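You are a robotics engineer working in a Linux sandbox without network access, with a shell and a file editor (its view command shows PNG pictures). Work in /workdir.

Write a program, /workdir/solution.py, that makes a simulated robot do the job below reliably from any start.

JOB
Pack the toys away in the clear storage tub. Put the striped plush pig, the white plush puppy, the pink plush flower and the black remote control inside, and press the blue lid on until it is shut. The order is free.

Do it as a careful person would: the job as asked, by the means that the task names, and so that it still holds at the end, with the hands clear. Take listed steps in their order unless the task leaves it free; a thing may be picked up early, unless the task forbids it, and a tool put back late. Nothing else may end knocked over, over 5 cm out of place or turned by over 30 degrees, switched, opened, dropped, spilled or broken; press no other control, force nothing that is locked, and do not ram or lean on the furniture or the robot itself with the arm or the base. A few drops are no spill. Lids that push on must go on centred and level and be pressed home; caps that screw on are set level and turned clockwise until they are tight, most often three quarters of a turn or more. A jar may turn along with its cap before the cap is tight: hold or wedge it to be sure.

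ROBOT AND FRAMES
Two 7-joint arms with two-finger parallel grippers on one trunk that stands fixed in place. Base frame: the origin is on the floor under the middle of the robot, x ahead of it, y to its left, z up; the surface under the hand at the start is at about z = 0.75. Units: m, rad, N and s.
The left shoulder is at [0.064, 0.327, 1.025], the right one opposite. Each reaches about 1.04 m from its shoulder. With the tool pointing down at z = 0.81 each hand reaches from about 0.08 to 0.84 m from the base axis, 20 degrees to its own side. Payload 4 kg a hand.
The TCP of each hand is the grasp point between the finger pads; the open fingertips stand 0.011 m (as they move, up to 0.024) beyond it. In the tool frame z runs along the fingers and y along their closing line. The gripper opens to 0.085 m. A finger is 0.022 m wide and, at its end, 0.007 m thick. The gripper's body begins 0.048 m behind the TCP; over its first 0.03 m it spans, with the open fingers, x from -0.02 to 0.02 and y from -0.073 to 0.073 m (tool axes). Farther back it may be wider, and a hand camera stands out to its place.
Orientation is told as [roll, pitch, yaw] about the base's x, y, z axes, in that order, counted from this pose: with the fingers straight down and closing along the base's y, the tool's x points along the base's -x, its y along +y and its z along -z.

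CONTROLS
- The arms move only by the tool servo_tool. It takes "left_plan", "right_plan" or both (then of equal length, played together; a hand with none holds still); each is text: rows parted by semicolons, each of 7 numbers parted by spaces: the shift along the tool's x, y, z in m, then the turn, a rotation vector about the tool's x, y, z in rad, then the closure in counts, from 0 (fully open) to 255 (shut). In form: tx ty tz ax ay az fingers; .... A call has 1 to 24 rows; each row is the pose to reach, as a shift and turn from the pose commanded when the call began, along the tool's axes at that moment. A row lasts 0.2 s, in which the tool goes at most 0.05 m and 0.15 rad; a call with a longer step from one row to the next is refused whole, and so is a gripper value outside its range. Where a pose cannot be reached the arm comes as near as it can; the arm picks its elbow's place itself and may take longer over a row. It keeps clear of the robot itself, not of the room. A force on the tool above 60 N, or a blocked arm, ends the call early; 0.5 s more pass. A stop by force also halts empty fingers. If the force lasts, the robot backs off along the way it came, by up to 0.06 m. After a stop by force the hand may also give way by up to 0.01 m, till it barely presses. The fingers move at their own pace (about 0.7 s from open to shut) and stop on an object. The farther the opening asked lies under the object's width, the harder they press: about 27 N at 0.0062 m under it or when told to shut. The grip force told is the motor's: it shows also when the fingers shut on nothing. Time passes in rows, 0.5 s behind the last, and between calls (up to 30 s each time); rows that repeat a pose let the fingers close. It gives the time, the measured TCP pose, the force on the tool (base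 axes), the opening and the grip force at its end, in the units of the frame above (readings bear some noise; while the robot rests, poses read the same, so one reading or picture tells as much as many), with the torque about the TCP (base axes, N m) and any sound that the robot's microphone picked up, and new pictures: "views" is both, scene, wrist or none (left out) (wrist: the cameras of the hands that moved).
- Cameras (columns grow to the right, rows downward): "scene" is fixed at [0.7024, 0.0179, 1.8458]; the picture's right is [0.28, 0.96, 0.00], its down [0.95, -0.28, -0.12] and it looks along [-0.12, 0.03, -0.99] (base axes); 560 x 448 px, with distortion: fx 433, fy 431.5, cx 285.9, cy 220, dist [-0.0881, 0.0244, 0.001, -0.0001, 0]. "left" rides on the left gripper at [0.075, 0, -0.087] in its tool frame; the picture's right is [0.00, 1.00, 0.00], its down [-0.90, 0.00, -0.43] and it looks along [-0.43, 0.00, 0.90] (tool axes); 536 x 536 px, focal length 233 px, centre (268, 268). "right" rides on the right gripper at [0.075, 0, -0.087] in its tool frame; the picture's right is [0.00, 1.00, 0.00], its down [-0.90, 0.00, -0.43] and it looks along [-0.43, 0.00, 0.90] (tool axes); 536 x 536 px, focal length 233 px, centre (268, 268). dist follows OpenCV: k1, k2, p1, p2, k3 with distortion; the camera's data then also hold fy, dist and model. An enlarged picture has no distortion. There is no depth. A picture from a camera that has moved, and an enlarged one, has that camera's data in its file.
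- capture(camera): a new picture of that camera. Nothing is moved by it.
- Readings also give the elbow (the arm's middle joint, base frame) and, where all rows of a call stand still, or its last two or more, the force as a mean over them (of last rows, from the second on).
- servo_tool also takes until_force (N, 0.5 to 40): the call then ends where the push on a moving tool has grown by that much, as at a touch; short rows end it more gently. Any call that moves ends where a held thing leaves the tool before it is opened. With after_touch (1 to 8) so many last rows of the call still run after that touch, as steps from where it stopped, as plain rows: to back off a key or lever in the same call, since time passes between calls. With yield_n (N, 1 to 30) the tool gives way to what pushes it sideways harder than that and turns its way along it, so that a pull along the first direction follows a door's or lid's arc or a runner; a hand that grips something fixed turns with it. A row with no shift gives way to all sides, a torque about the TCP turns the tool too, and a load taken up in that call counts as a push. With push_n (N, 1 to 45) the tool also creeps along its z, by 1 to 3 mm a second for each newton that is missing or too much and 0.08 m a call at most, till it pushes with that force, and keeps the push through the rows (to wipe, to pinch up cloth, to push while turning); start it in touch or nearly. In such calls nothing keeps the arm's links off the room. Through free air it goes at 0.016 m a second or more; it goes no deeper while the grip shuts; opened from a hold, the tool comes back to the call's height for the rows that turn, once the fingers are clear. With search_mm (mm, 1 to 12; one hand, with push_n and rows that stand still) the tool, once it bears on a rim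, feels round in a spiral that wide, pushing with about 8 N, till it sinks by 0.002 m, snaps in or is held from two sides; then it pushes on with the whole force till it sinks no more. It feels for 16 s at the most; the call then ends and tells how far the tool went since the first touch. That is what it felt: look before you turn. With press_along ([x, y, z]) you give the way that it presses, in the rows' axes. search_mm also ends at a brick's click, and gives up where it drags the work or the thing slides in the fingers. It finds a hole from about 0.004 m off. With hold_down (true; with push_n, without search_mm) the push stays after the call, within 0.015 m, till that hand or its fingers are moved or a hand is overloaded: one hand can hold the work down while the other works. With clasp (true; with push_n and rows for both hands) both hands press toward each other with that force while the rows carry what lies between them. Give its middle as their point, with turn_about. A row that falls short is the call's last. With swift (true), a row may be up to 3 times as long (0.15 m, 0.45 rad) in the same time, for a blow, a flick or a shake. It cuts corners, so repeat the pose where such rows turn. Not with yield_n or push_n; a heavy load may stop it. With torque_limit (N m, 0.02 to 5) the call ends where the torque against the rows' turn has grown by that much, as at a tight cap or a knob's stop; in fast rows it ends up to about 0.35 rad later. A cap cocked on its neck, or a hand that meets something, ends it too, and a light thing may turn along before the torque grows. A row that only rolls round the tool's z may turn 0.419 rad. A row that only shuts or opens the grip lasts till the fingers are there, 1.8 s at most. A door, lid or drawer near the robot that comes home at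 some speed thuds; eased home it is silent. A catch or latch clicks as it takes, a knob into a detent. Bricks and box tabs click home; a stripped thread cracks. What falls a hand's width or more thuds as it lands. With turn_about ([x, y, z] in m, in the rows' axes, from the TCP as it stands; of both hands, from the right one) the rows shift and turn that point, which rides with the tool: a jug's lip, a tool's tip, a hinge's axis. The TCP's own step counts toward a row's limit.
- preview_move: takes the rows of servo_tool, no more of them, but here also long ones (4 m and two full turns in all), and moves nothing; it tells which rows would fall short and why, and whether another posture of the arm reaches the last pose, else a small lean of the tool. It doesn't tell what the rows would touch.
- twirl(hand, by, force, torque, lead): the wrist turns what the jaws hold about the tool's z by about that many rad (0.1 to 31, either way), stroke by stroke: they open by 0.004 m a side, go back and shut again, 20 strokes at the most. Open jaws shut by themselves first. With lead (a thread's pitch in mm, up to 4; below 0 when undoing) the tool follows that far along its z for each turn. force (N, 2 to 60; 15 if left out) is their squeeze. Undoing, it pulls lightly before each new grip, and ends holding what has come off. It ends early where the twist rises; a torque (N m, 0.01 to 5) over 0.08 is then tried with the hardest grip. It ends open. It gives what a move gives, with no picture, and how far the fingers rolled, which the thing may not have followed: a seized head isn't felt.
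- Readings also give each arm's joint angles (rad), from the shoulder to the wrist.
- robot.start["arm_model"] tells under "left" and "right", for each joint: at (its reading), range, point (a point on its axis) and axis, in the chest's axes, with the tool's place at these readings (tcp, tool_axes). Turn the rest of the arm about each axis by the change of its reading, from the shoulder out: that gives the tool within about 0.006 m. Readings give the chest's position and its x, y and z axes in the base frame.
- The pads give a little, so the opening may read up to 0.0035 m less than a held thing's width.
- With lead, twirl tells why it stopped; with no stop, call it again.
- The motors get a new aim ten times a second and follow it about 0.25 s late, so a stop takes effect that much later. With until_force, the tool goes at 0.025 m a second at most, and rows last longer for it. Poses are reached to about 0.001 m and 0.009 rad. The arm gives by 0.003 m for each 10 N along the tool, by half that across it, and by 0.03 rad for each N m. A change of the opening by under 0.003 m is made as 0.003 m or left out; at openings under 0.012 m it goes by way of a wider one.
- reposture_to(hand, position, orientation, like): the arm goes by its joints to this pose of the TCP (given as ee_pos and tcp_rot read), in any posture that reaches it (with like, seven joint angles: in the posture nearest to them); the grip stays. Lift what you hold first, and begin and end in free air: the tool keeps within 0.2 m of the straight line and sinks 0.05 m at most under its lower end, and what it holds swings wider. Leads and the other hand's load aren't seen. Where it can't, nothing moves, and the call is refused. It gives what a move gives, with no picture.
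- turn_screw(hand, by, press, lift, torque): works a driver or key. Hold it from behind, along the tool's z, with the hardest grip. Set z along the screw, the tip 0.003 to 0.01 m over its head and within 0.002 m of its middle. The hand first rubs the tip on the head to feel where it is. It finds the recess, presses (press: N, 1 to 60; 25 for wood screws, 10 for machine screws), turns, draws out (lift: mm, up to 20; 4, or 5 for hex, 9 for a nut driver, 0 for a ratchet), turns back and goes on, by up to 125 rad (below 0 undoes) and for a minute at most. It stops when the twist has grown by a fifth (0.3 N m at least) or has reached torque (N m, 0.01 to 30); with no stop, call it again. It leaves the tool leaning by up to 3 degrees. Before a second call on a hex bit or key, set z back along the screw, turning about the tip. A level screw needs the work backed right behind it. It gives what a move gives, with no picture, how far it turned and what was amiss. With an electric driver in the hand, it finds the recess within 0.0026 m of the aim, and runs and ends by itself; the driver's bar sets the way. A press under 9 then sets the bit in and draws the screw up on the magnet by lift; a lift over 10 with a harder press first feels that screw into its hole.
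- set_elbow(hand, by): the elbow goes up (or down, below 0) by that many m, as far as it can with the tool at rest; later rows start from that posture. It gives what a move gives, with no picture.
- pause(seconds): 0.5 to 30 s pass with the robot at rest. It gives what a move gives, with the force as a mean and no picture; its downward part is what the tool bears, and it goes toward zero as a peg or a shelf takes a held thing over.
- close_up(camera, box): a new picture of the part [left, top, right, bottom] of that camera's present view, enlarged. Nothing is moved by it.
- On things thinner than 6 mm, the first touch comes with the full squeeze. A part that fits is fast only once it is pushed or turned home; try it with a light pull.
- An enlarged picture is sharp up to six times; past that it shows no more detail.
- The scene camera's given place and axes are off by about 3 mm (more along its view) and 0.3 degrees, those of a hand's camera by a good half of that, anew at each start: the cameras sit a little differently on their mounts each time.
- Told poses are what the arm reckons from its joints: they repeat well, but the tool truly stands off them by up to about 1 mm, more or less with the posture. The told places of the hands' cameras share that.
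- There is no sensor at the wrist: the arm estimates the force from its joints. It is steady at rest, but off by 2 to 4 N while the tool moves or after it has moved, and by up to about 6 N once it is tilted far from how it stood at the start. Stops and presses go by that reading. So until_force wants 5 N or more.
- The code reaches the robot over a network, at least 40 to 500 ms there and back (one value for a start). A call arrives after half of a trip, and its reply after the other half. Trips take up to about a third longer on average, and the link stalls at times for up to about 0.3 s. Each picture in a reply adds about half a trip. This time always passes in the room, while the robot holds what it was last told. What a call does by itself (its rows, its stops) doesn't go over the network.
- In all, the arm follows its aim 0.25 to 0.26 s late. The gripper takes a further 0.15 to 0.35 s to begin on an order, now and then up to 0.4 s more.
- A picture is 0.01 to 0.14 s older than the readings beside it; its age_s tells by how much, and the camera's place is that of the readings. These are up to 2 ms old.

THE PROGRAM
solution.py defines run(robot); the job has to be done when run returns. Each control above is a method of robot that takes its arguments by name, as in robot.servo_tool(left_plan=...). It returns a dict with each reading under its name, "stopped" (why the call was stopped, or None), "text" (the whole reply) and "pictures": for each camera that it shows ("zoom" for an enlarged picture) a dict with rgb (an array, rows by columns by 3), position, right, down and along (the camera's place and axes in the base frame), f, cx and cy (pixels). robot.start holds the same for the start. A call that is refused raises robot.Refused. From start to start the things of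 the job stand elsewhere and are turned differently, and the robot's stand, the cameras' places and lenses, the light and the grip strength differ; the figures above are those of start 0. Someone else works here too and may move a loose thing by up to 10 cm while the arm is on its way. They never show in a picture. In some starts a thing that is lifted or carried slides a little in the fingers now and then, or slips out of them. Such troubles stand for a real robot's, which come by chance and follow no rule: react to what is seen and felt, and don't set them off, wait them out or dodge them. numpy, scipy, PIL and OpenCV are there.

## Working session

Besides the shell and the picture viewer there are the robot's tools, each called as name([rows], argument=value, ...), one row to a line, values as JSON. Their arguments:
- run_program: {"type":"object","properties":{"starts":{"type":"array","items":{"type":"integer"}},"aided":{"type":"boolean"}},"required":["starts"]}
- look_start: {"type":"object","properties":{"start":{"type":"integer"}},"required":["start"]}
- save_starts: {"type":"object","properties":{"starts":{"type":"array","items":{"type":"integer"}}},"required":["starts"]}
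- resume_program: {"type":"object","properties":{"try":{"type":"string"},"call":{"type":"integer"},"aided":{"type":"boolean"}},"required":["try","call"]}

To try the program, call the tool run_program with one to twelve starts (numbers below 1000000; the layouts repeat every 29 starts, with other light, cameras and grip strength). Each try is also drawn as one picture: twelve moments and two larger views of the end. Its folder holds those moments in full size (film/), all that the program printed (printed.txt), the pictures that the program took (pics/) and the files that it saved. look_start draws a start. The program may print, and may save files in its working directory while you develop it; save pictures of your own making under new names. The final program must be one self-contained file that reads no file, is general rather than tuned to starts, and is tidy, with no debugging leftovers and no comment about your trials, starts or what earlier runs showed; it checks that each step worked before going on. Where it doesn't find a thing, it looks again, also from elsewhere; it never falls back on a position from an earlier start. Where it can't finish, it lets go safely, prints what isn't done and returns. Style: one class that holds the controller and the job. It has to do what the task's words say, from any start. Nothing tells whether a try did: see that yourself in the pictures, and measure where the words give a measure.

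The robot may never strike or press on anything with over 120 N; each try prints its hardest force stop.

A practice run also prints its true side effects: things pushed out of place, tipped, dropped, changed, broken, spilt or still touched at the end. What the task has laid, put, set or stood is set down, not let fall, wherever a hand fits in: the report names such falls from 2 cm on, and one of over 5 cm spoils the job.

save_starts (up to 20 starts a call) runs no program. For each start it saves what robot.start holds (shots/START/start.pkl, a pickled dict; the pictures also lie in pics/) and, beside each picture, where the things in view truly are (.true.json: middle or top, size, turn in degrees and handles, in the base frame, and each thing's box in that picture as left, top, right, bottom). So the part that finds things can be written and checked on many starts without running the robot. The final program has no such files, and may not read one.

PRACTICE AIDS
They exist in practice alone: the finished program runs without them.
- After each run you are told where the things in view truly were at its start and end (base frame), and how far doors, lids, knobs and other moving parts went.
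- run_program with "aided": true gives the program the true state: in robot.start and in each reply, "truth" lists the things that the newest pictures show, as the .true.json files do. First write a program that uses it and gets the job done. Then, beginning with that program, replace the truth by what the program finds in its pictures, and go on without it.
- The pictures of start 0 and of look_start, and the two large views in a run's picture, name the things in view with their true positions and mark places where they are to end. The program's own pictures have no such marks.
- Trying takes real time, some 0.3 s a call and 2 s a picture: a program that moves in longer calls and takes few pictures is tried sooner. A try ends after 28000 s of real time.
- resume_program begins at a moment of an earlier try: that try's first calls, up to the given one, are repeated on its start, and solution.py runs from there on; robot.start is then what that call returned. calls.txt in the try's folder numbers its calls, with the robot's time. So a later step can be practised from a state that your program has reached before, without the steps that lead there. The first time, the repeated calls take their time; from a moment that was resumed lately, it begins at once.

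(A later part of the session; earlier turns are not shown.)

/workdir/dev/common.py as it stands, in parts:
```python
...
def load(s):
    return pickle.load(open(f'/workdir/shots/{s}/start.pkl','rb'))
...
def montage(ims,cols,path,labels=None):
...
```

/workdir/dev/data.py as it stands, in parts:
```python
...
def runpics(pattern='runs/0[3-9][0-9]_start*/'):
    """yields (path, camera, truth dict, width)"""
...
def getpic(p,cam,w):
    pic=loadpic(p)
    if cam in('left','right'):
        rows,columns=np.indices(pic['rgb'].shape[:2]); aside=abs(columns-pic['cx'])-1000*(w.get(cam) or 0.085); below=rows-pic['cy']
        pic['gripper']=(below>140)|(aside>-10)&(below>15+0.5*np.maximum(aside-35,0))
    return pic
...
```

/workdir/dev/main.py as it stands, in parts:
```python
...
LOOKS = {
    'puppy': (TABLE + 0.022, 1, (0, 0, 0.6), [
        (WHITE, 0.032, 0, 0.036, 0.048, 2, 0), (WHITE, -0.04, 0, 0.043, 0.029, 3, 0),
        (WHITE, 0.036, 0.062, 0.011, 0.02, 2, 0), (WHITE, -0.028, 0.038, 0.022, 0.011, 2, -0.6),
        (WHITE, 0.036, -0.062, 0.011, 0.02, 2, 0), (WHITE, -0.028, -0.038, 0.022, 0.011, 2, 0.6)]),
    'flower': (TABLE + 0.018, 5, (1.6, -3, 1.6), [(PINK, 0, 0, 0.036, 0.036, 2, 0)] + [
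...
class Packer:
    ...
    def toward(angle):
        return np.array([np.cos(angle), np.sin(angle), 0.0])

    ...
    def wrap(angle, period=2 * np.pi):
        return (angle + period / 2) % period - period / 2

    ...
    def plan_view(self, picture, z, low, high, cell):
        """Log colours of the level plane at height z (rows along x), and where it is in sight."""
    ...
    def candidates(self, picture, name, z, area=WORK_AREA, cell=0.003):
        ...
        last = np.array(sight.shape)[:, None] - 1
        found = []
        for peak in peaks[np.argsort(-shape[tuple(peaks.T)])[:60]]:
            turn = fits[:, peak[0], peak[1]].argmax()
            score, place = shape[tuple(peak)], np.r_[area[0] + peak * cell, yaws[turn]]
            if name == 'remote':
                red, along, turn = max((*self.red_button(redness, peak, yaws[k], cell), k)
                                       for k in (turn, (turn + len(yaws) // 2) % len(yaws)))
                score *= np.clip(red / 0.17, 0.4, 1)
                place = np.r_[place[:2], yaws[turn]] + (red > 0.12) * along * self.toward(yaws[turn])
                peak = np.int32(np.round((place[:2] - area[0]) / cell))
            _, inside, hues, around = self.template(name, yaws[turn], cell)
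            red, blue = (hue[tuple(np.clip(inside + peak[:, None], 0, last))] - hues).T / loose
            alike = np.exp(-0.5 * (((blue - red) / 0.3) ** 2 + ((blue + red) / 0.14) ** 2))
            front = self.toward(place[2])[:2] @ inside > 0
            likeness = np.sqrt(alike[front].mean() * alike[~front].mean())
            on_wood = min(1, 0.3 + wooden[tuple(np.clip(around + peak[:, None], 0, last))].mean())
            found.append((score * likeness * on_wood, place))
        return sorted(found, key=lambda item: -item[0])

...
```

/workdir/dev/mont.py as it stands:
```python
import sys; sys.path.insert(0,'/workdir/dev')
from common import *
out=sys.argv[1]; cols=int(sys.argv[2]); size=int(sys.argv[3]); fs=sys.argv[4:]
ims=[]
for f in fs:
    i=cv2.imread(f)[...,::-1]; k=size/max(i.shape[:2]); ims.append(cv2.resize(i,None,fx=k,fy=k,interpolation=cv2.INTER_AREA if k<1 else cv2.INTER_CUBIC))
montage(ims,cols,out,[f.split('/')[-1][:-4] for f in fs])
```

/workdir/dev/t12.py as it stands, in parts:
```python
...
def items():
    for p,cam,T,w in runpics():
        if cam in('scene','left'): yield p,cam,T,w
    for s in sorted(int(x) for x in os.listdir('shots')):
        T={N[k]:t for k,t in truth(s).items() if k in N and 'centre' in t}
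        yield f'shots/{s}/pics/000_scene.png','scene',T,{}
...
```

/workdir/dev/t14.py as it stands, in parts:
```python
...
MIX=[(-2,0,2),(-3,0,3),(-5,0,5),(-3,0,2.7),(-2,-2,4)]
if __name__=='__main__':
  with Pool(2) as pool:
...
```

View /workdir/runs/068_start73/film.png

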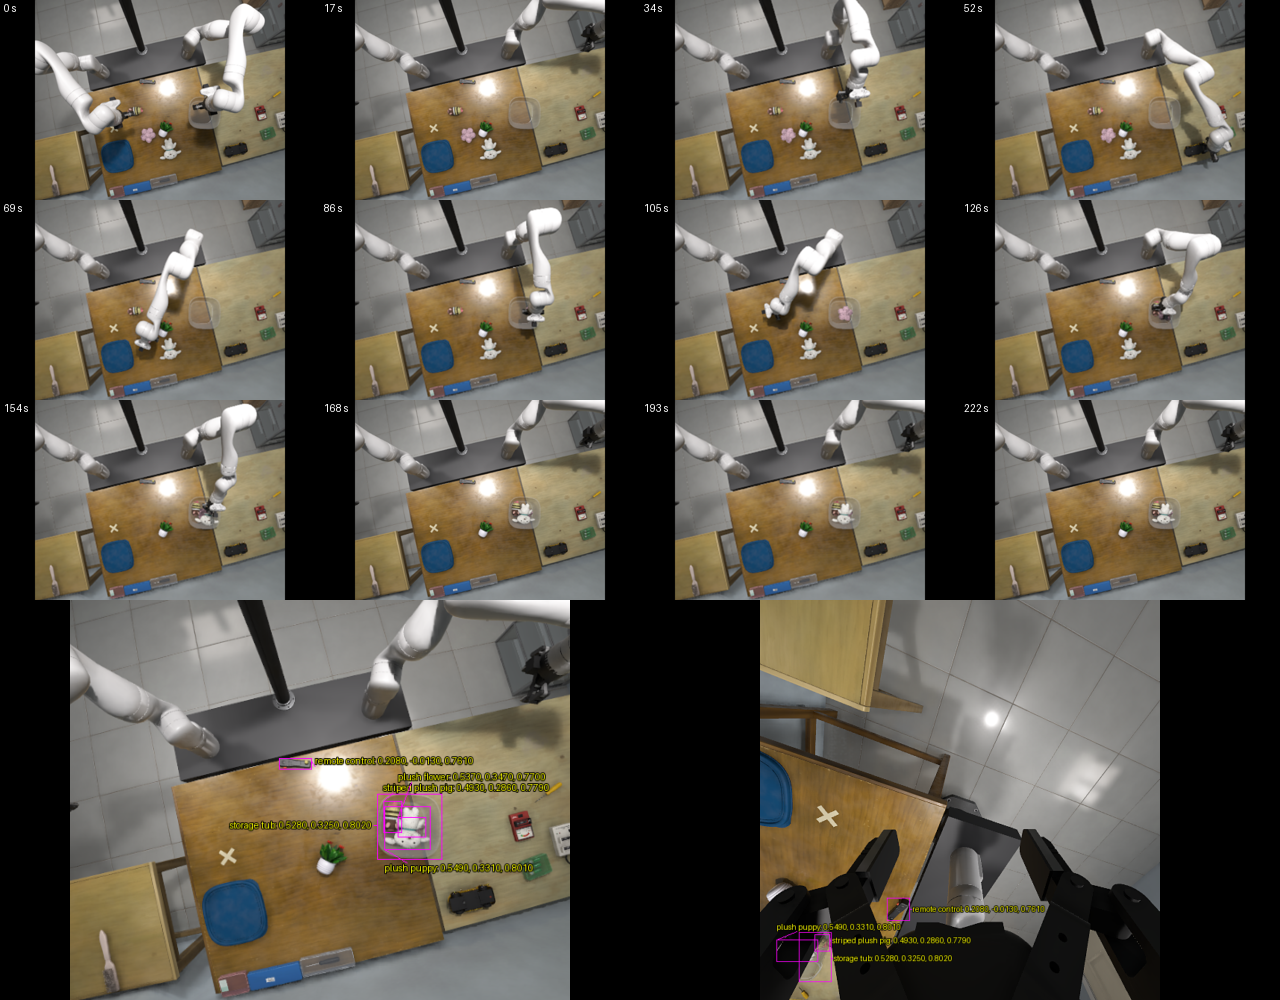

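```bash
cd /workdir && cut -c1-200 runs/068_start73/calls.txt | head -40; ls runs/068_start73/pics | head -80; cat dev/wrap.py
```

```text
1 8.3 s reposture_to
2 16.6 s reposture_to
3 16.6 s capture
4 19.1 s servo_tool
5 19.2 s capture
6 26.8 s reposture_to
7 26.9 s capture
8 27.9 s servo_tool
9 29.3 s reposture_to
10 29.4 s capture
11 30.4 s servo_tool
12 34.4 s reposture_to
13 34.4 s capture
14 38.7 s reposture_to
15 43.1 s reposture_to
16 43.2 s capture
17 47.5 s reposture_to
18 47.5 s capture
19 52.0 s reposture_to
20 52.7 s servo_tool
21 57.1 s reposture_to
22 57.2 s capture
23 62.8 s reposture_to
24 63.6 s servo_tool
25 69.1 s reposture_to
26 69.2 s capture
27 70.8 s servo_tool
28 70.9 s capture
29 74.2 s servo_tool
30 78.6 s servo_tool
31 80.6 s servo_tool
32 84.6 s reposture_to
33 84.7 s capture
34 86.3 s servo_tool
35 87.3 s servo_tool
36 87.3 s capture
37 92.6 s servo_tool
38 94.4 s servo_tool
39 95.9 s servo_tool
40 97.5 s servo_tool
000_left.json
000_left.png
000_right.json
000_right.png
000_scene.json
000_scene.png
005_scene.json
005_scene.png
007_scene.json
007_scene.png
010_left.json
010_left.png
013_left.json
013_left.png
017_left.json
017_left.png
021_left.json
021_left.png
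023_right.json
023_right.png
029_left.json
029_left.png
035_left.json
035_left.png
037_left.json
037_left.png
044_left.json
044_left.png
048_left.json
048_left.png
058_left.json
058_left.png
061_left.json
061_left.png
067_left.json
067_left.png
071_left.json
071_left.png
081_left.json
081_left.png
083_left.json
083_left.png
089_left.json
089_left.png
093_left.json
093_left.png
101_scene.json
101_scene.png
105_left.json
105_left.png
108_scene.json
108_scene.png
110_left.json
110_left.png
114_left.json
114_left.png
117_left.json
117_left.png
120_right.json
120_right.png
124_left.json
124_left.png


# ---------------- development wrapper ----------------
import time as _time, pickle as _pickle, json as _json
np.set_printoptions(precision=4, suppress=True, linewidth=170)
_N = {'plush puppy': 'puppy', 'plush flower': 'flower', 'striped plush pig': 'pig', 'remote control': 'remote',
      'storage tub': 'tub', 'tub lid': 'lid', 'artificial plant': 'plant'}
class Spy:
    def __init__(s, r):
        s.r = r; s.start = r.start; s.Refused = r.Refused; s.n = 0; s.T = {}; s.t = 0; s.log = []; s.note(r.start)
    def note(s, out):
        for t in out.get('truth') or []:
            if t['name'] in _N and 'centre' in t:
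                n = _N[t['name']]; o = s.T.get(n)
                if o and norm(np.subtract(o['centre'], t['centre'])) > 0.004:
                    print(f'    ~ {n} {o["centre"]} -> {t["centre"]} yaw {t.get("yaw")} tilt {t.get("tilt")} top {t.get("top_z")}')
                if not o or norm(np.subtract(o['centre'], t['centre'])) > 0.004: s.T[n] = t
                s.T['_' + n] = t
            if t['name'] in ('drive stick', 'light button') and abs(t['now']) > (3 if 'stick' in t['name'] else 0.0005): print('    !', t['name'], t['now'])
    def __getattr__(s, name):
        def f(**k):
            s.n += 1
            try: out = getattr(s.r, name)(**k)
            except s.Refused as e:
                print(f'[{s.n}] {name} REFUSED {str(e)[:200]}'); raise
            if name in ('servo_tool', 'reposture_to'):
                h = k.get('hand') or ('left' if 'left_plan' in k else 'right')
                ex = [l.replace('the force on the tool changed by as much as was asked; the commanded pose now lies on the row', 'TOUCH#').split('#')[0][:140] for l in out['text'].split('\n') if l and not l.startswith(('stops so far', 'hardest press', 'left_', 'right_', 'chest', 'time', 'left joints', 'right joints', 'truth'))]
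                print(f'[{s.n}] {out["time"]:.0f}s {name[:5]} {h[0]} {out[h+"_ee_pos"]} w {out[h+"_gripper_width"]} F {out[h+"_contact_force"]}', str(np.round(out[h + '_joint angles'], 1).tolist()).replace(',', '') + ' e%.2f' % out[h + '_elbow'][2] if name[0] == 'r' or h == 'right' else '', ex or '')
            else: print(f'[{s.n}] {name} {k}', [l for l in out['text'].split('\n') if 'heard' in l] or '')
            s.note(out)
            if name in ('capture', 'close_up'):
                s.log.append(dict(n=s.n, truth=out.get('truth'), w={h: out.get(h + '_gripper_width') for h in ('left', 'right')}))
            return out
        return f
class Dev(Packer):
    def err(s, name, p):
        t = s.robot.T.get('_' + name)
        if not t: return ''
        e = 'err mm %s' % np.round(1e3 * (p[:2] - t['centre'][:2]), 1)
        if 'yaw' in t: e += ' %.1f deg' % np.degrees(s.wrap(p[2] - np.radians(t['yaw']), 2 * np.pi / LOOKS[name][1]))
        return e + (' z %s tilt %s' % (t['centre'][2], t.get('tilt')) if name == 'lid' else '')
    def candidates(s, pic, name, *a):
        f = super().candidates(pic, name, *a)
        print('    cand', name, ' '.join('%.2f%s' % (sc, np.round(p, 3)) for sc, p in f[:2]), s.err(name, f[0][1]) if f else '')
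        return f
    def bear(s, *a):
        super().bear(*a); o = s.robot.T; print('    bear', a[1], 'lid', o.get('_lid', {}).get('centre'), o.get('_lid', {}).get('yaw'), 'tub', o.get('_tub', {}).get('centre'), o.get('_tub', {}).get('yaw'))
    def change(s, place):
        r = super().change(place)
        if r > 0.05: print('    change', place[:2], '%.2f' % r)
        return r
    def watch(s, name, near, z):
        r = super().watch(name, near, z); print('    watch', name, r, '' if r is None else s.err(name, r), 'tub', s.places['tub']); return r
    def trace(s, pic, name, place, z, *a, **k):
        f = super().trace(pic, name, place, z, *a, **k)
        if f[0] > 0.35 or pic['position'][2] < 1.04: print('    trace' if pic['position'][2] > 1.04 else '    lowtrc', name, '%.2f' % f[0], f[1], s.err(name, f[1]))
        return f
for _m in [m for m in vars(Packer) if m in ('pick', 'stow', 'release', 'find', 'approach', 'find_edges', 'drag_lid', 'push_lid', 'plan_lid', 'take_lid', 'lay_lid', 'press_lid', 'survey', 'slide_lid', 'plan_grasp')]:
    def _w(m):
        def f(s, *a, **k):
            if m != 'plan_grasp': print('==', m, [x for x in a if np.isscalar(x)])
            r = getattr(Packer, m)(s, *a, **k)
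            if m == 'plan_grasp' and r: print('    plan', r[0], 'head %.2f lean %.2f roll %.2f' % (np.arctan2(r[1][1, 0], r[1][0, 0]), np.arcsin(r[1][2, 0]), np.arcsin(r[1][2, 1])), 'gap %.3f' % s.clearance(*r, GRASPS[a[0]][3], {a[0]}))
            if m in ('take_lid', 'plan_lid', 'lay_lid'): print('   ->', r)
            if m == 'find_edges': print('   ->', s.edges)
            return r
        return f
    setattr(Dev, _m, _w(_m))
def run(robot):
    logged(robot, lambda spy: Dev(spy).run())
def logged(robot, job):
    import contextlib, traceback
    spy = Spy(robot)
    with open('log.txt', 'w') as f, contextlib.redirect_stdout(f):
        try: job(spy)
        except Exception: traceback.print_exc(file=f); print('CRASH')
    _json.dump(spy.log, open('truthlog.json', 'w'))
    L = open('log.txt').read().split('\n')
    print('picks', sum(l.startswith('== pick') for l in L), 'surveys', sum(l.startswith('== survey') for l in L), 'stowlooks', sum(l.startswith("== find ['left") for l in L), 'drags', sum(l.startswith('== drag') for l in L), 'pushes', sum(l.startswith('== push') for l in L), 'presses', sum('bear 22' in l for l in L), 'takes', sum(l.startswith('== take') for l in L), 'stick', sum('!' in l for l in L), 'refused', sum('REFUSED' in l for l in L), 'lost', sum('left the tool' in l for l in L), 'short', sum('out of reach' in l for l in L), '|', ' '.join(l for l in L[-4:] if not l.startswith(('[', ' '))))

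def resumed(robot, start, **places):
    st = _pickle.load(open('/workdir/shots/%d/start.pkl' % start, 'rb'))
    spy = robot if isinstance(robot, Spy) else Spy(robot); spy.start = st; d = Dev(spy); d.state = spy.pause(seconds=0.5); d.scene = d.picture('scene')
    d.packed = set(GRASPS); d.places = {k: np.array(v, float) for k, v in places.items()}
    return d
def pulltest(d, heading, far=True):
    spy = d.robot; spy.capture(camera='scene'); t = spy.T['_lid']; c = np.array(t['centre']); ax = d.level(heading); a = ax[:, 2]
    g = c - (d.radius(*OUTLINES['lid'], heading - np.radians(t['yaw'])) + 0.0238 - 0.0045) * a
    if far: d.swing('right', g - 0.05 * a + 0.1 * UP, ax, d.posture('right', g, ax, (0.8, 1.2, -0.5, 1.0, 0.6, -1.2, 1.9)))
    d.opening['right'] = 0.028; d.move('right', g - 0.025 * a, ax); d.move('right', g, ax, step=0.006); d.grip('right', 0)
    d.shift('right', 0.015 * UP, step=0.005); out = spy.capture(camera='right'); w = d.width('right')
    T = {t['name']: t for t in out['truth'] if 'centre' in t}; l, b = T.get('tub lid', {}), T.get('storage tub', {})
    print('PULL', 'w', w, 'lid', l.get('centre'), l.get('tilt'), 'tub', b.get('centre'), b.get('tilt'), 'LATCHED' if b.get('tilt', 0) > 1 else 'NOT LATCHED')
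    d.shift('right', -0.015 * UP, step=0.005); d.grip('right', 0.028); d.shift('right', -0.025 * a)
    return b.get('tilt', 0) > 1
```

```bash
cd /workdir && ls dev/*.py | tr '\n' ' '; cat runs/068_start73/pics/005_scene.json | head -c 900; python3 dev/mont.py /tmp/m.png 3 536 runs/068_start73/pics/{005_scene,010_left,013_left,017_left,021_left,023_right}.png
```

```text
dev/base.py dev/common.py dev/data.py dev/e1.py dev/e10.py dev/e11.py dev/e12.py dev/e2.py dev/e3.py dev/e4.py dev/e5.py dev/e6.py dev/e7.py dev/e8.py dev/e9.py dev/ed.py dev/m.py dev/main.py dev/main_v1.py dev/main_v2.py dev/main_v3.py dev/main_v4.py dev/main_v5.py dev/main_v6.py dev/mont.py dev/r1.py dev/r2.py dev/r3.py dev/r4.py dev/r4_stats.py dev/r5.py dev/r6.py dev/t0.py dev/t1.py dev/t10.py dev/t11.py dev/t12.py dev/t13.py dev/t14.py dev/t15.py dev/t16.py dev/t2.py dev/t20.py dev/t21.py dev/t22.py dev/t23.py dev/t24.py dev/t25.py dev/t3.py dev/t4.py dev/t5.py dev/t6.py dev/t7.py dev/t8.py dev/t9.py dev/vis.py dev/wrap.py {"position": [0.4528, 0.0462, 1.9635], "right": [0.23, 0.9732, 0.0], "down": [0.9703, -0.2293, -0.0772], "along": [-0.0752, 0.0178, -0.997], "f": 364.0, "cx": 285.9, "cy": 220.0, "fy": 362.8, "dist": [-0.0881, 0.0244, 0.001, -0.0001, 0], "model": "radial", "age_s": 0.091}
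```

View /tmp/m.png

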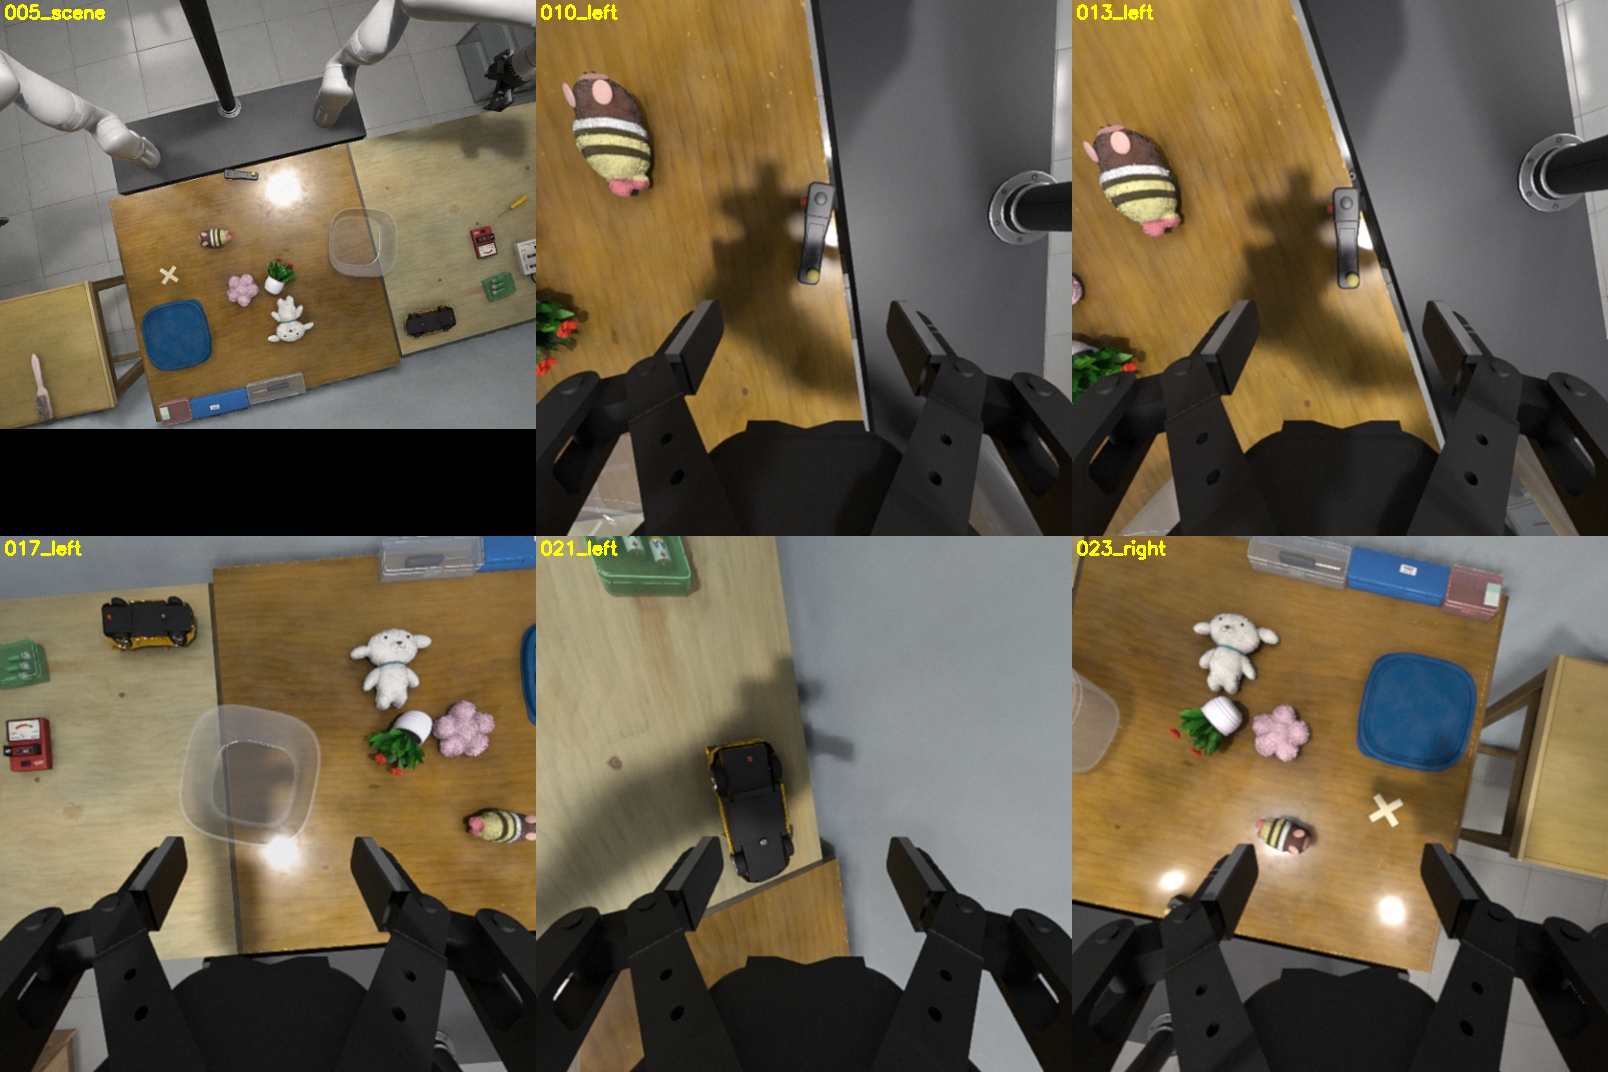

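```bash
cd /workdir && cat dev/t25.py; cat dev/t23.py | head -60; cat dev/data.py; ls shots | wc -l; du -sh runs
```

```text
from data import *
from main import *
ims=[]
for p,cam,T,w in runpics('runs/057_start*/'):
    if 'remote' not in T or cam!='left' or not p.endswith('011_left.png'): continue
    t=T['remote']; c=np.array(t['centre']); pic=getpic(p,cam,w)
    im=crop(pic,(c[0],c[1],np.radians(t['yaw'])),0.766,0.07,0.03,0.0002)
    im=(255*(im/255.)**0.6).astype(np.uint8)
    for x in range(-60,61,10): cv2.line(im,(350+5*x,0),(350+5*x,25 if x else 50),(255,255,0),1)
    ims.append(im)
montage(ims[:8],2,'/tmp/a.png')
from data import *
from main import *
import pickle
class R: start=pickle.load(open('/workdir/shots/0/start.pkl','rb'))
P=Packer(R)
n=0
for p,cam,T,w in runpics('runs/0[45][0-9]_start*/'):
    if 'remote' not in T or cam not in('scene','left'): continue
    t=T['remote']; c=np.array(t['centre'])
    if c[2]>0.78: continue
    if 'tub' in T and norm(c[:2]-T['tub']['centre'][:2])<0.11: continue
    if not t.get('tilt'):
        n+=1
        if n%5: continue
    pic=getpic(p,cam,w)
    if cam=='left' and norm(c[:2]-pic['position'][:2])>0.15: continue
    a=() if cam=='scene' else ((c[:2]-0.22,c[:2]+0.22),0.002)
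    o=p[5:]+' tilt %s'%t.get('tilt')
    for nm in('remote','fallen remote'):
        f=P.candidates(pic,nm,LOOKS['remote'][0],*a)
        g=[x for x in f if norm(x[1][:2]-c[:2])<0.05][:1]; b=[x for x in f if norm(x[1][:2]-c[:2])>0.07][:1]
        o+=' | '+' '.join('%.2f e%.0f y%.0f'%(s,1e3*norm(q[:2]-c[:2]),np.degrees(P.wrap(q[2]-np.radians(t['yaw']),np.pi))) for s,q in g)+' false '+' '.join('%.2f%s'%(s,q[:2].round(2)) for s,q in b)
    print(o)
import sys,glob,json,os; sys.path.insert(0,'/workdir/dev')
from common import *
N={'plush puppy':'puppy','plush flower':'flower','striped plush pig':'pig','remote control':'remote','storage tub':'tub','tub lid':'lid','artificial plant':'plant'}
def runpics(pattern='runs/0[3-9][0-9]_start*/'):
    """yields (path, camera, truth dict, width)"""
    for f in sorted(glob.glob(pattern)):
        if f<'runs/035' or not os.path.exists(f+'truthlog.json'): continue
        log=json.load(open(f+'truthlog.json')); pics=[p for p in sorted(glob.glob(f+'pics/*.png')) if '/000_' not in p]
        if len(pics)!=len(log): continue
        for p,e in zip(pics,log):
            T={N[t['name']]:t for t in e['truth'] or [] if t['name'] in N and 'centre' in t}
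            yield p,p.split('_')[-1][:-4],T,e['w']
def getpic(p,cam,w):
    pic=loadpic(p)
    if cam in('left','right'):
        rows,columns=np.indices(pic['rgb'].shape[:2]); aside=abs(columns-pic['cx'])-1000*(w.get(cam) or 0.085); below=rows-pic['cy']
        pic['gripper']=(below>140)|(aside>-10)&(below>15+0.5*np.maximum(aside-35,0))
    return pic
def crop(pic,place,z,h=0.09,v=0.05,res=0.001):
    from main import Packer
    a,b=np.meshgrid(np.arange(-h,h,res),np.arange(v,-v,-res)); q=(a+1j*b)*np.exp(1j*place[2])+place[0]+1j*place[1]
    uv=Packer.project(pic,np.dstack([q.real,q.imag,np.full(a.shape,z)])).astype(np.float32)
    return cv2.remap(pic['rgb'],uv[...,0],uv[...,1],cv2.INTER_CUBIC)
80
1.9G	runs
```

```bash
cd /workdir && cat > dev/t26.py <<'EOF'
from data import *
import main, inspect, pickle, textwrap
from main import *
src=textwrap.dedent(inspect.getsource(Packer.candidates)).replace("found.append((score * likeness * on_wood, place))","found.append((score * likeness * on_wood, place, dict(shape=float(shape[tuple(peak)]),score=float(score),red=float(red0) if name=='remote' else 0,like=float(likeness),wood=float(on_wood))))").replace("score *= np.clip(red / 0.17","red0=red; score *= np.clip(red / 0.17")
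ns=dict(vars(main)); exec(src,ns); Packer.cands=ns['candidates']
class R: start=pickle.load(open('/workdir/shots/0/start.pkl','rb'))
P=Packer(R)
if __name__=='__main__':
  c=np.array([0.208,-0.013])
  for n in ('005_scene','010_left','013_left','105_left','110_left','021_left'):
    cam=n.split('_')[1]; pic=getpic('runs/068_start73/pics/%s.png'%n,cam,{})
    cc=c if n!='021_left' else np.array([0.76,0.47])
    a=() if cam=='scene' else ((cc-0.22,cc+0.22),0.002)
    for s,q,d in P.cands(pic,'remote',LOOKS['remote'][0],*a)[:2]: print(n,'%.2f'%s,q.round(3),{k:round(v,2) for k,v in d.items()})
EOF
python3 dev/t26.py
```

```text
005_scene 0.12 [ 0.213 -0.022  1.222] {'shape': 0.24, 'score': 0.22, 'red': 0.13, 'like': 0.8, 'wood': 0.67}
005_scene 0.08 [0.873 0.43  4.538] {'shape': 0.33, 'score': 0.13, 'red': 0.03, 'like': 0.63, 'wood': 1.0}
010_left 0.14 [ 0.2   -0.034  4.363] {'shape': 0.24, 'score': 0.19, 'red': 0.13, 'like': 0.84, 'wood': 0.84}
010_left 0.13 [ 0.21  -0.009  1.047] {'shape': 0.18, 'score': 0.2, 'red': 0.32, 'like': 0.72, 'wood': 0.91}Traceback (most recent call last):
  File "/workdir/dev/t26.py", line 14, in <module>
    for s,q,d in P.cands(pic,'remote',LOOKS['remote'][0],*a)[:2]: print(n,'%.2f'%s,q.round(3),{k:round(v,2) for k,v in d.items()})
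                 ~~~~~~~^^^^^^^^^^^^^^^^^^^^^^^^^^^^^^^^^^^^
  File "<string>", line 35, in candidates
IndexError: index 220 is out of bounds for axis 0 with size 220
```

```bash
cd /workdir && sed -i 's/shape=float(shape\[tuple(peak)\])/shape=float(shape0)/; s/^ns=dict/src=src.replace("if name == \x27remote\x27:","shape0=score\\n        if name == \x27remote\x27:")\nns=dict/' dev/t26.py && python3 dev/t26.py && cat > dev/t27.py <<'EOF'
from t26 import *
c=np.array([0.208,-0.013]); ims=[]
for n in ('005_scene','010_left','013_left'):
    cam=n.split('_')[1]; pic=getpic('runs/068_start73/pics/%s.png'%n,cam,{})
    view,sight=P.plan_view(pic,0.768,c-0.1,c+0.1,0.002)
    ims.append(cv2.resize(np.uint8(np.clip(np.exp(view)-12,0,255)),(400,400),interpolation=cv2.INTER_CUBIC))
    for mix in ((1.7,0,-0.3),(1.7,0,-1.7),(3,0,-3)):
        m=view@np.float32(mix); m=(m-m.min())/(m.max()-m.min())
        ims.append(cv2.resize(np.uint8(255*np.dstack([m]*3)),(400,400),interpolation=cv2.INTER_CUBIC))
montage(ims,4,'/tmp/a.png')
EOF
python3 dev/t27.py
```

```text
005_scene 0.12 [ 0.213 -0.022  1.222] {'shape': 0.28, 'score': 0.22, 'red': 0.13, 'like': 0.8, 'wood': 0.67}
005_scene 0.08 [0.873 0.43  4.538] {'shape': 0.33, 'score': 0.13, 'red': 0.03, 'like': 0.63, 'wood': 1.0}
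010_left 0.14 [ 0.2   -0.034  4.363] {'shape': 0.26, 'score': 0.19, 'red': 0.13, 'like': 0.84, 'wood': 0.84}
010_left 0.13 [ 0.21  -0.009  1.047] {'shape': 0.2, 'score': 0.2, 'red': 0.32, 'like': 0.72, 'wood': 0.91}
013_left 0.11 [ 0.198 -0.039  4.363] {'shape': 0.28, 'score': 0.16, 'red': 0.09, 'like': 0.84, 'wood': 0.84}
013_left 0.07 [ 0.21  -0.035  4.712] {'shape': 0.21, 'score': 0.12, 'red': 0.1, 'like': 0.6, 'wood': 0.99}
021_left 0.22 [0.877 0.526 4.538] {'shape': 0.32, 'score': 0.32, 'red': 0.38, 'like': 0.8, 'wood': 0.84}
021_left 0.19 [0.877 0.528 4.538] {'shape': 0.28, 'score': 0.28, 'red': 0.3, 'like': 0.78, 'wood': 0.85}
```

View /tmp/a.png

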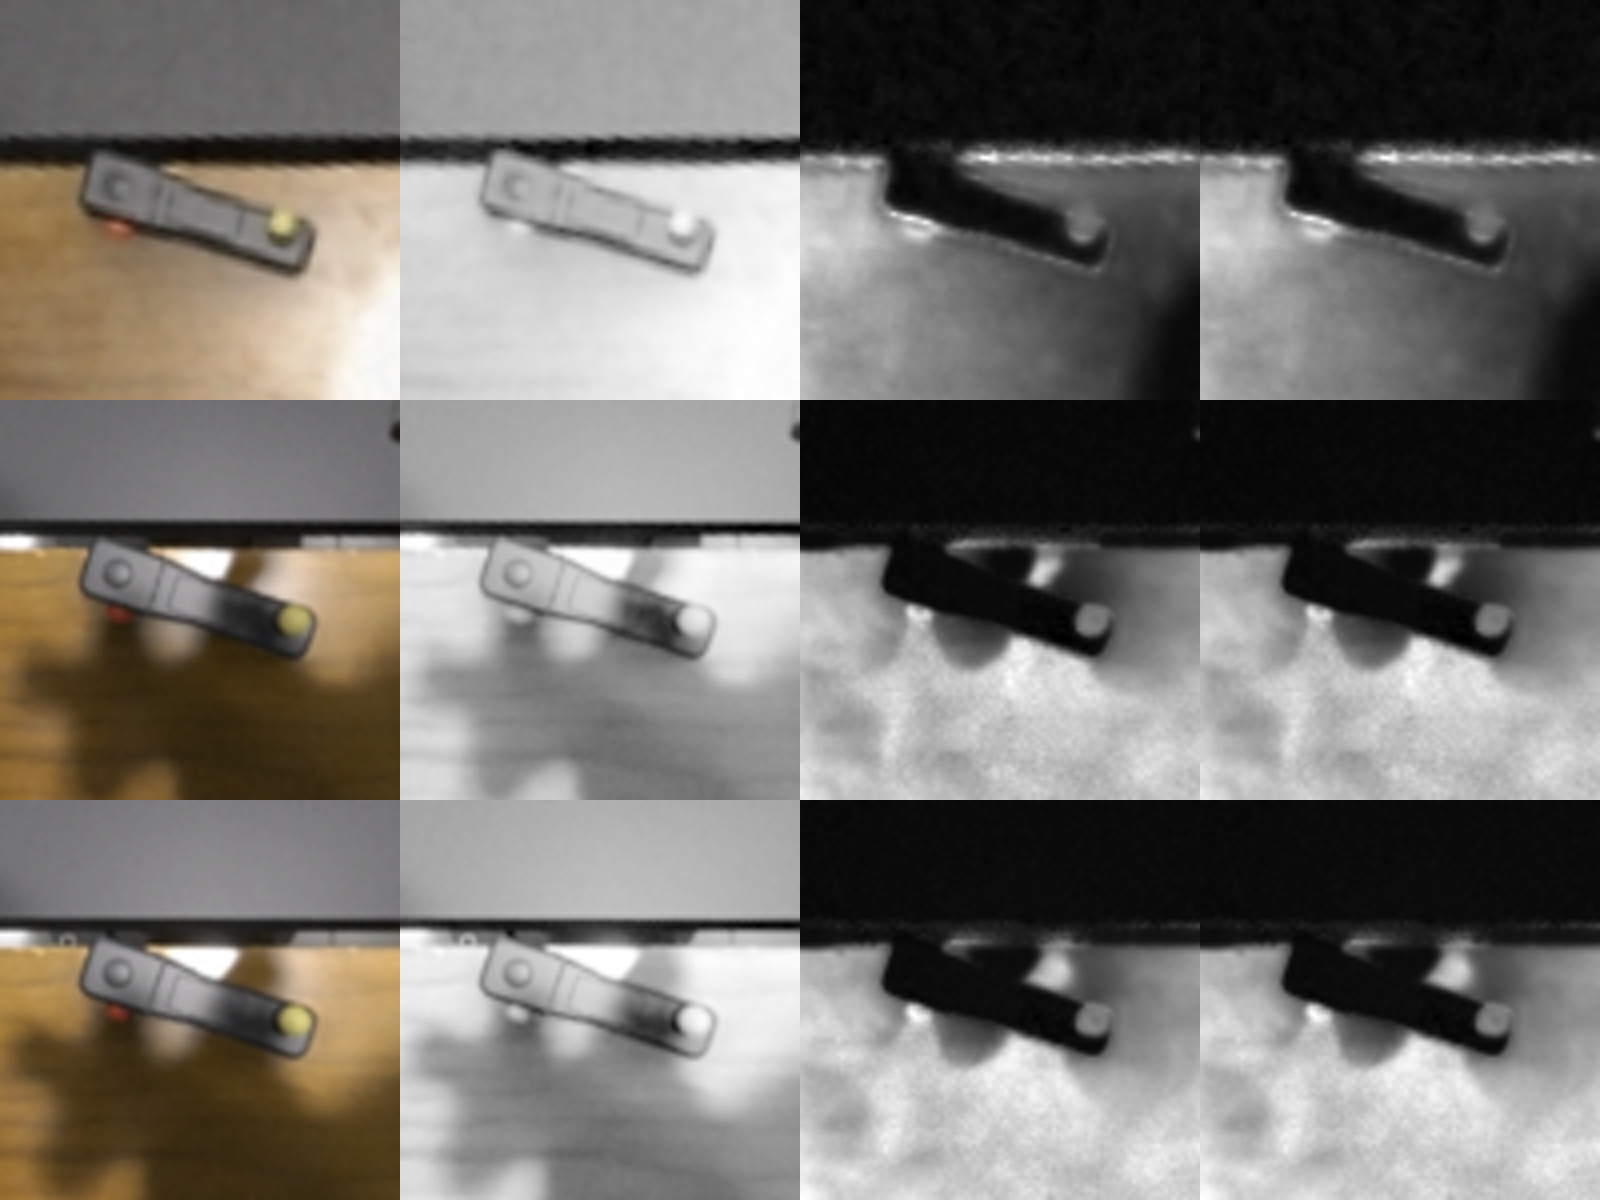

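```bash
cd /workdir && nproc && cat > dev/t28.py <<'EOF'
import os; os.environ['OMP_NUM_THREADS']=os.environ['OPENBLAS_NUM_THREADS']='1'
from t26 import *
import multiprocessing as mp
cv2.setNumThreads(1)
def items():
    out=[]
    for p,cam,T,w in runpics('runs/0[3-9][0-9]_start*/'):
        if 'remote' not in T or cam not in('scene','left'): continue
        t=T['remote']; c=np.array(t['centre'])
        if c[2]>0.77 or t.get('tilt'): continue
        if 'tub' in T and norm(c[:2]-T['tub']['centre'][:2])<0.11: continue
        pos=json.load(open(p[:-4]+'.json'))['position']
        if cam=='left' and norm(c[:2]-pos[:2])>0.15: continue
        kind='scene' if cam=='scene' else 'hover' if pos[2]>0.97 else 'near'
        out.append((p,cam,kind,np.r_[c[:2],np.radians(t['yaw'])],w))
    seen=set(); o=[]
    for it in out:
        k=(it[0].split('/')[1].split('_')[1],it[2])
        if k not in seen: seen.add(k); o.append(it)
    tr={71:(0.269,0.042,82),72:(0.414,0.236,113),73:(0.208,-0.013,72),74:(0.505,0.324,5),75:(0.322,-0.014,114),76:(0.263,0.26,-82),77:(0.364,-0.024,-148),87:(0.563,0.327,-70),88:(0.48,0.247,73),89:(0.396,0.365,-2),90:(0.352,-0.008,-169),91:(0.353,0.207,-168)}
    for s,(x,y,a) in tr.items():
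        f='runs/068_start%d/pics/'%s; c=np.array([x,y,np.radians(a)])
        o.append((sorted(glob.glob(f+'*_scene.png'))[1],'scene','scene',c,{}))
        L=sorted(glob.glob(f+'*_left.png'))
        o.append((L[1],'left','hover',c,{}))
        o.append((L[2],'left','near' if s!=73 else 'hover',c,{'left':0.065 if s!=73 else 0.085}))
    return o
MIX={'A':(1.7,0,-0.3),'B':(1.7,0,-1.7),'C':(1.7,0,-1.0),'D':(2.5,0,-2.5)}
def ev(it):
    p,cam,kind,c,w=it; pic=getpic(p,cam,w); r={}
    for m,mix in MIX.items():
        P.templates=TM.setdefault(m,{}); L=LOOKS['remote']; LOOKS['remote']=(L[0],L[1],mix,L[3])
        a=() if cam=='scene' else ((c[:2]-0.22,c[:2]+0.22),0.002)
        r[m]=P.cands(pic,'remote',L[0],*a)[:6]
    return p,kind,c,r
TM={}
if __name__=='__main__':
    I=items(); print(len(I))
    with mp.Pool(os.cpu_count()) as pool: R_=pool.map(ev,I,4)
    pickle.dump(R_,open('/tmp/rem.pkl','wb'))
EOF
time python3 dev/t28.py
cat > dev/t29.py <<'EOF'
from t26 import *
R_=pickle.load(open('/tmp/rem.pkl','rb'))
for kind in ('scene','hover','near'):
    S=[r for r in R_ if r[1]==kind]; print(kind,len(S))
    for m in list(S[0][3])+['AB']:
        T=[];F=[];E=[];Y=[];bad=[]
        for p,_,c,r in S:
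            f=sorted(sum((r[k] for k in m),[]),key=lambda x:-x[0])
            g=[x for x in f if norm(x[1][:2]-c[:2])<0.04]; b=[x for x in f if norm(x[1][:2]-c[:2])>=0.04]
            T.append(g[0][0] if g else 0); F.append(b[0][0] if b else 0)
            if g:
                d=g[0][1][:2]-c[:2]; u=P.toward(c[2])[:2]; E.append((abs(d@u)*1e3,abs(d[0]*u[1]-d[1]*u[0])*1e3)); Y.append(abs(np.degrees(P.wrap(g[0][1][2]-c[2]))))
            if T[-1]<0.27 or F[-1]>T[-1]: bad.append('%s:%.2f/%.2f'%(p.split('/')[1].split('start')[1],T[-1],F[-1]))
        E=np.array(E)
        print(' ',m,'true',np.percentile(T,[0,5,20,50]).round(2),'false',np.percentile(F,[50,95,100]).round(2),'along',np.percentile(E[:,0],[50,95,100]).round(),'across',np.percentile(E[:,1],[50,95,100]).round(),'yaw',np.percentile(Y,[50,95,100]).round(),' '.join(bad[:10]))
EOF
python3 dev/t29.py
```

```text
2
178
scene 60
  A true [0.12 0.22 0.32 0.37] false [0.09 0.16 0.18] along [ 3.  9. 12.] across [ 4.  8. 12.] yaw [2. 6. 8.] 15:0.17/0.12 18:0.26/0.11 44:0.14/0.09 69:0.22/0.09 72:0.25/0.10 73:0.12/0.08
  B true [0.   0.19 0.28 0.37] false [0.12 0.17 0.22] along [ 3.  9. 11.] across [ 4. 11. 26.] yaw [ 3.  9. 44.] 4:0.00/0.12 6:0.21/0.11 18:0.24/0.07 33:0.24/0.10 40:0.19/0.11 59:0.23/0.12 66:0.00/0.12 69:0.17/0.12 72:0.27/0.10 73:0.26/0.12
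  C true [0.14 0.21 0.32 0.39] false [0.1  0.18 0.2 ] along [ 3.  9. 11.] across [ 4.  7. 12.] yaw [ 3.  8. 12.] 15:0.14/0.17 44:0.14/0.13 69:0.21/0.09 72:0.23/0.10 73:0.19/0.10
  D true [0.   0.22 0.3  0.39] false [0.12 0.2  0.27] along [ 3.  9. 11.] across [ 4. 12. 26.] yaw [ 3.  9. 44.] 4:0.00/0.12 6:0.24/0.12 18:0.26/0.07 40:0.23/0.12 59:0.26/0.10 66:0.00/0.13 69:0.20/0.10
  AB true [0.22 0.27 0.33 0.4 ] false [0.12 0.18 0.22] along [ 3.  9. 11.] across [ 3.  8. 12.] yaw [3. 7. 8.] 18:0.26/0.11 69:0.22/0.12 72:0.27/0.10 73:0.26/0.12
hover 61
  A true [0.11 0.29 0.34 0.4 ] false [0.06 0.1  0.17] along [ 1.  5. 28.] across [1. 4. 6.] yaw [  2.   7. 178.] 44:0.25/0.07 73:0.14/0.07 73:0.11/0.05
  B true [0.32 0.35 0.39 0.44] false [0.08 0.2  0.26] along [1. 4. 5.] across [2. 4. 4.] yaw [3. 8. 8.] 
  C true [0.28 0.33 0.41 0.48] false [0.06 0.11 0.15] along [1. 5. 6.] across [1. 3. 6.] yaw [2. 6. 8.] 
  D true [0.33 0.36 0.4  0.45] false [0.09 0.22 0.27] along [1. 4. 5.] across [1. 4. 4.] yaw [3. 8. 8.] 
  AB true [0.32 0.35 0.4  0.45] false [0.08 0.2  0.26] along [1. 4. 5.] across [1. 3. 4.] yaw [3. 8. 8.] 
near 57
  A true [0.08 0.16 0.28 0.34] false [0.06 0.09 0.1 ] along [ 1.  6. 20.] across [ 2.  6. 14.] yaw [  3.  39. 179.] 10:0.27/0.06 8:0.10/0.05 16:0.10/0.04 17:0.26/0.09 38:0.27/0.08 40:0.27/0.04 44:0.17/0.09 72:0.08/0.04 90:0.25/0.07
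  B true [0.09 0.32 0.37 0.42] false [0.07 0.14 0.21] along [ 1.  5. 22.] across [ 2.  4. 23.] yaw [  2.   7. 179.] 8:0.09/0.05 16:0.11/0.06
  C true [0.1  0.3  0.34 0.39] false [0.06 0.11 0.16] along [1. 4. 6.] across [ 1.  4. 14.] yaw [  2.   7. 179.] 8:0.10/0.05 16:0.12/0.04
  D true [0.09 0.33 0.38 0.42] false [0.07 0.14 0.23] along [ 1.  5. 22.] across [ 2.  4. 23.] yaw [  2.   7. 179.] 8:0.09/0.05 16:0.11/0.06
  AB true [0.1  0.33 0.38 0.42] false [0.08 0.14 0.21] along [1. 4. 6.] across [ 2.  4. 14.] yaw [  2.   7. 179.] 8:0.10/0.05 16:0.11/0.06
real	0m57.906s
user	1m45.928s
sys	0m6.893s
```

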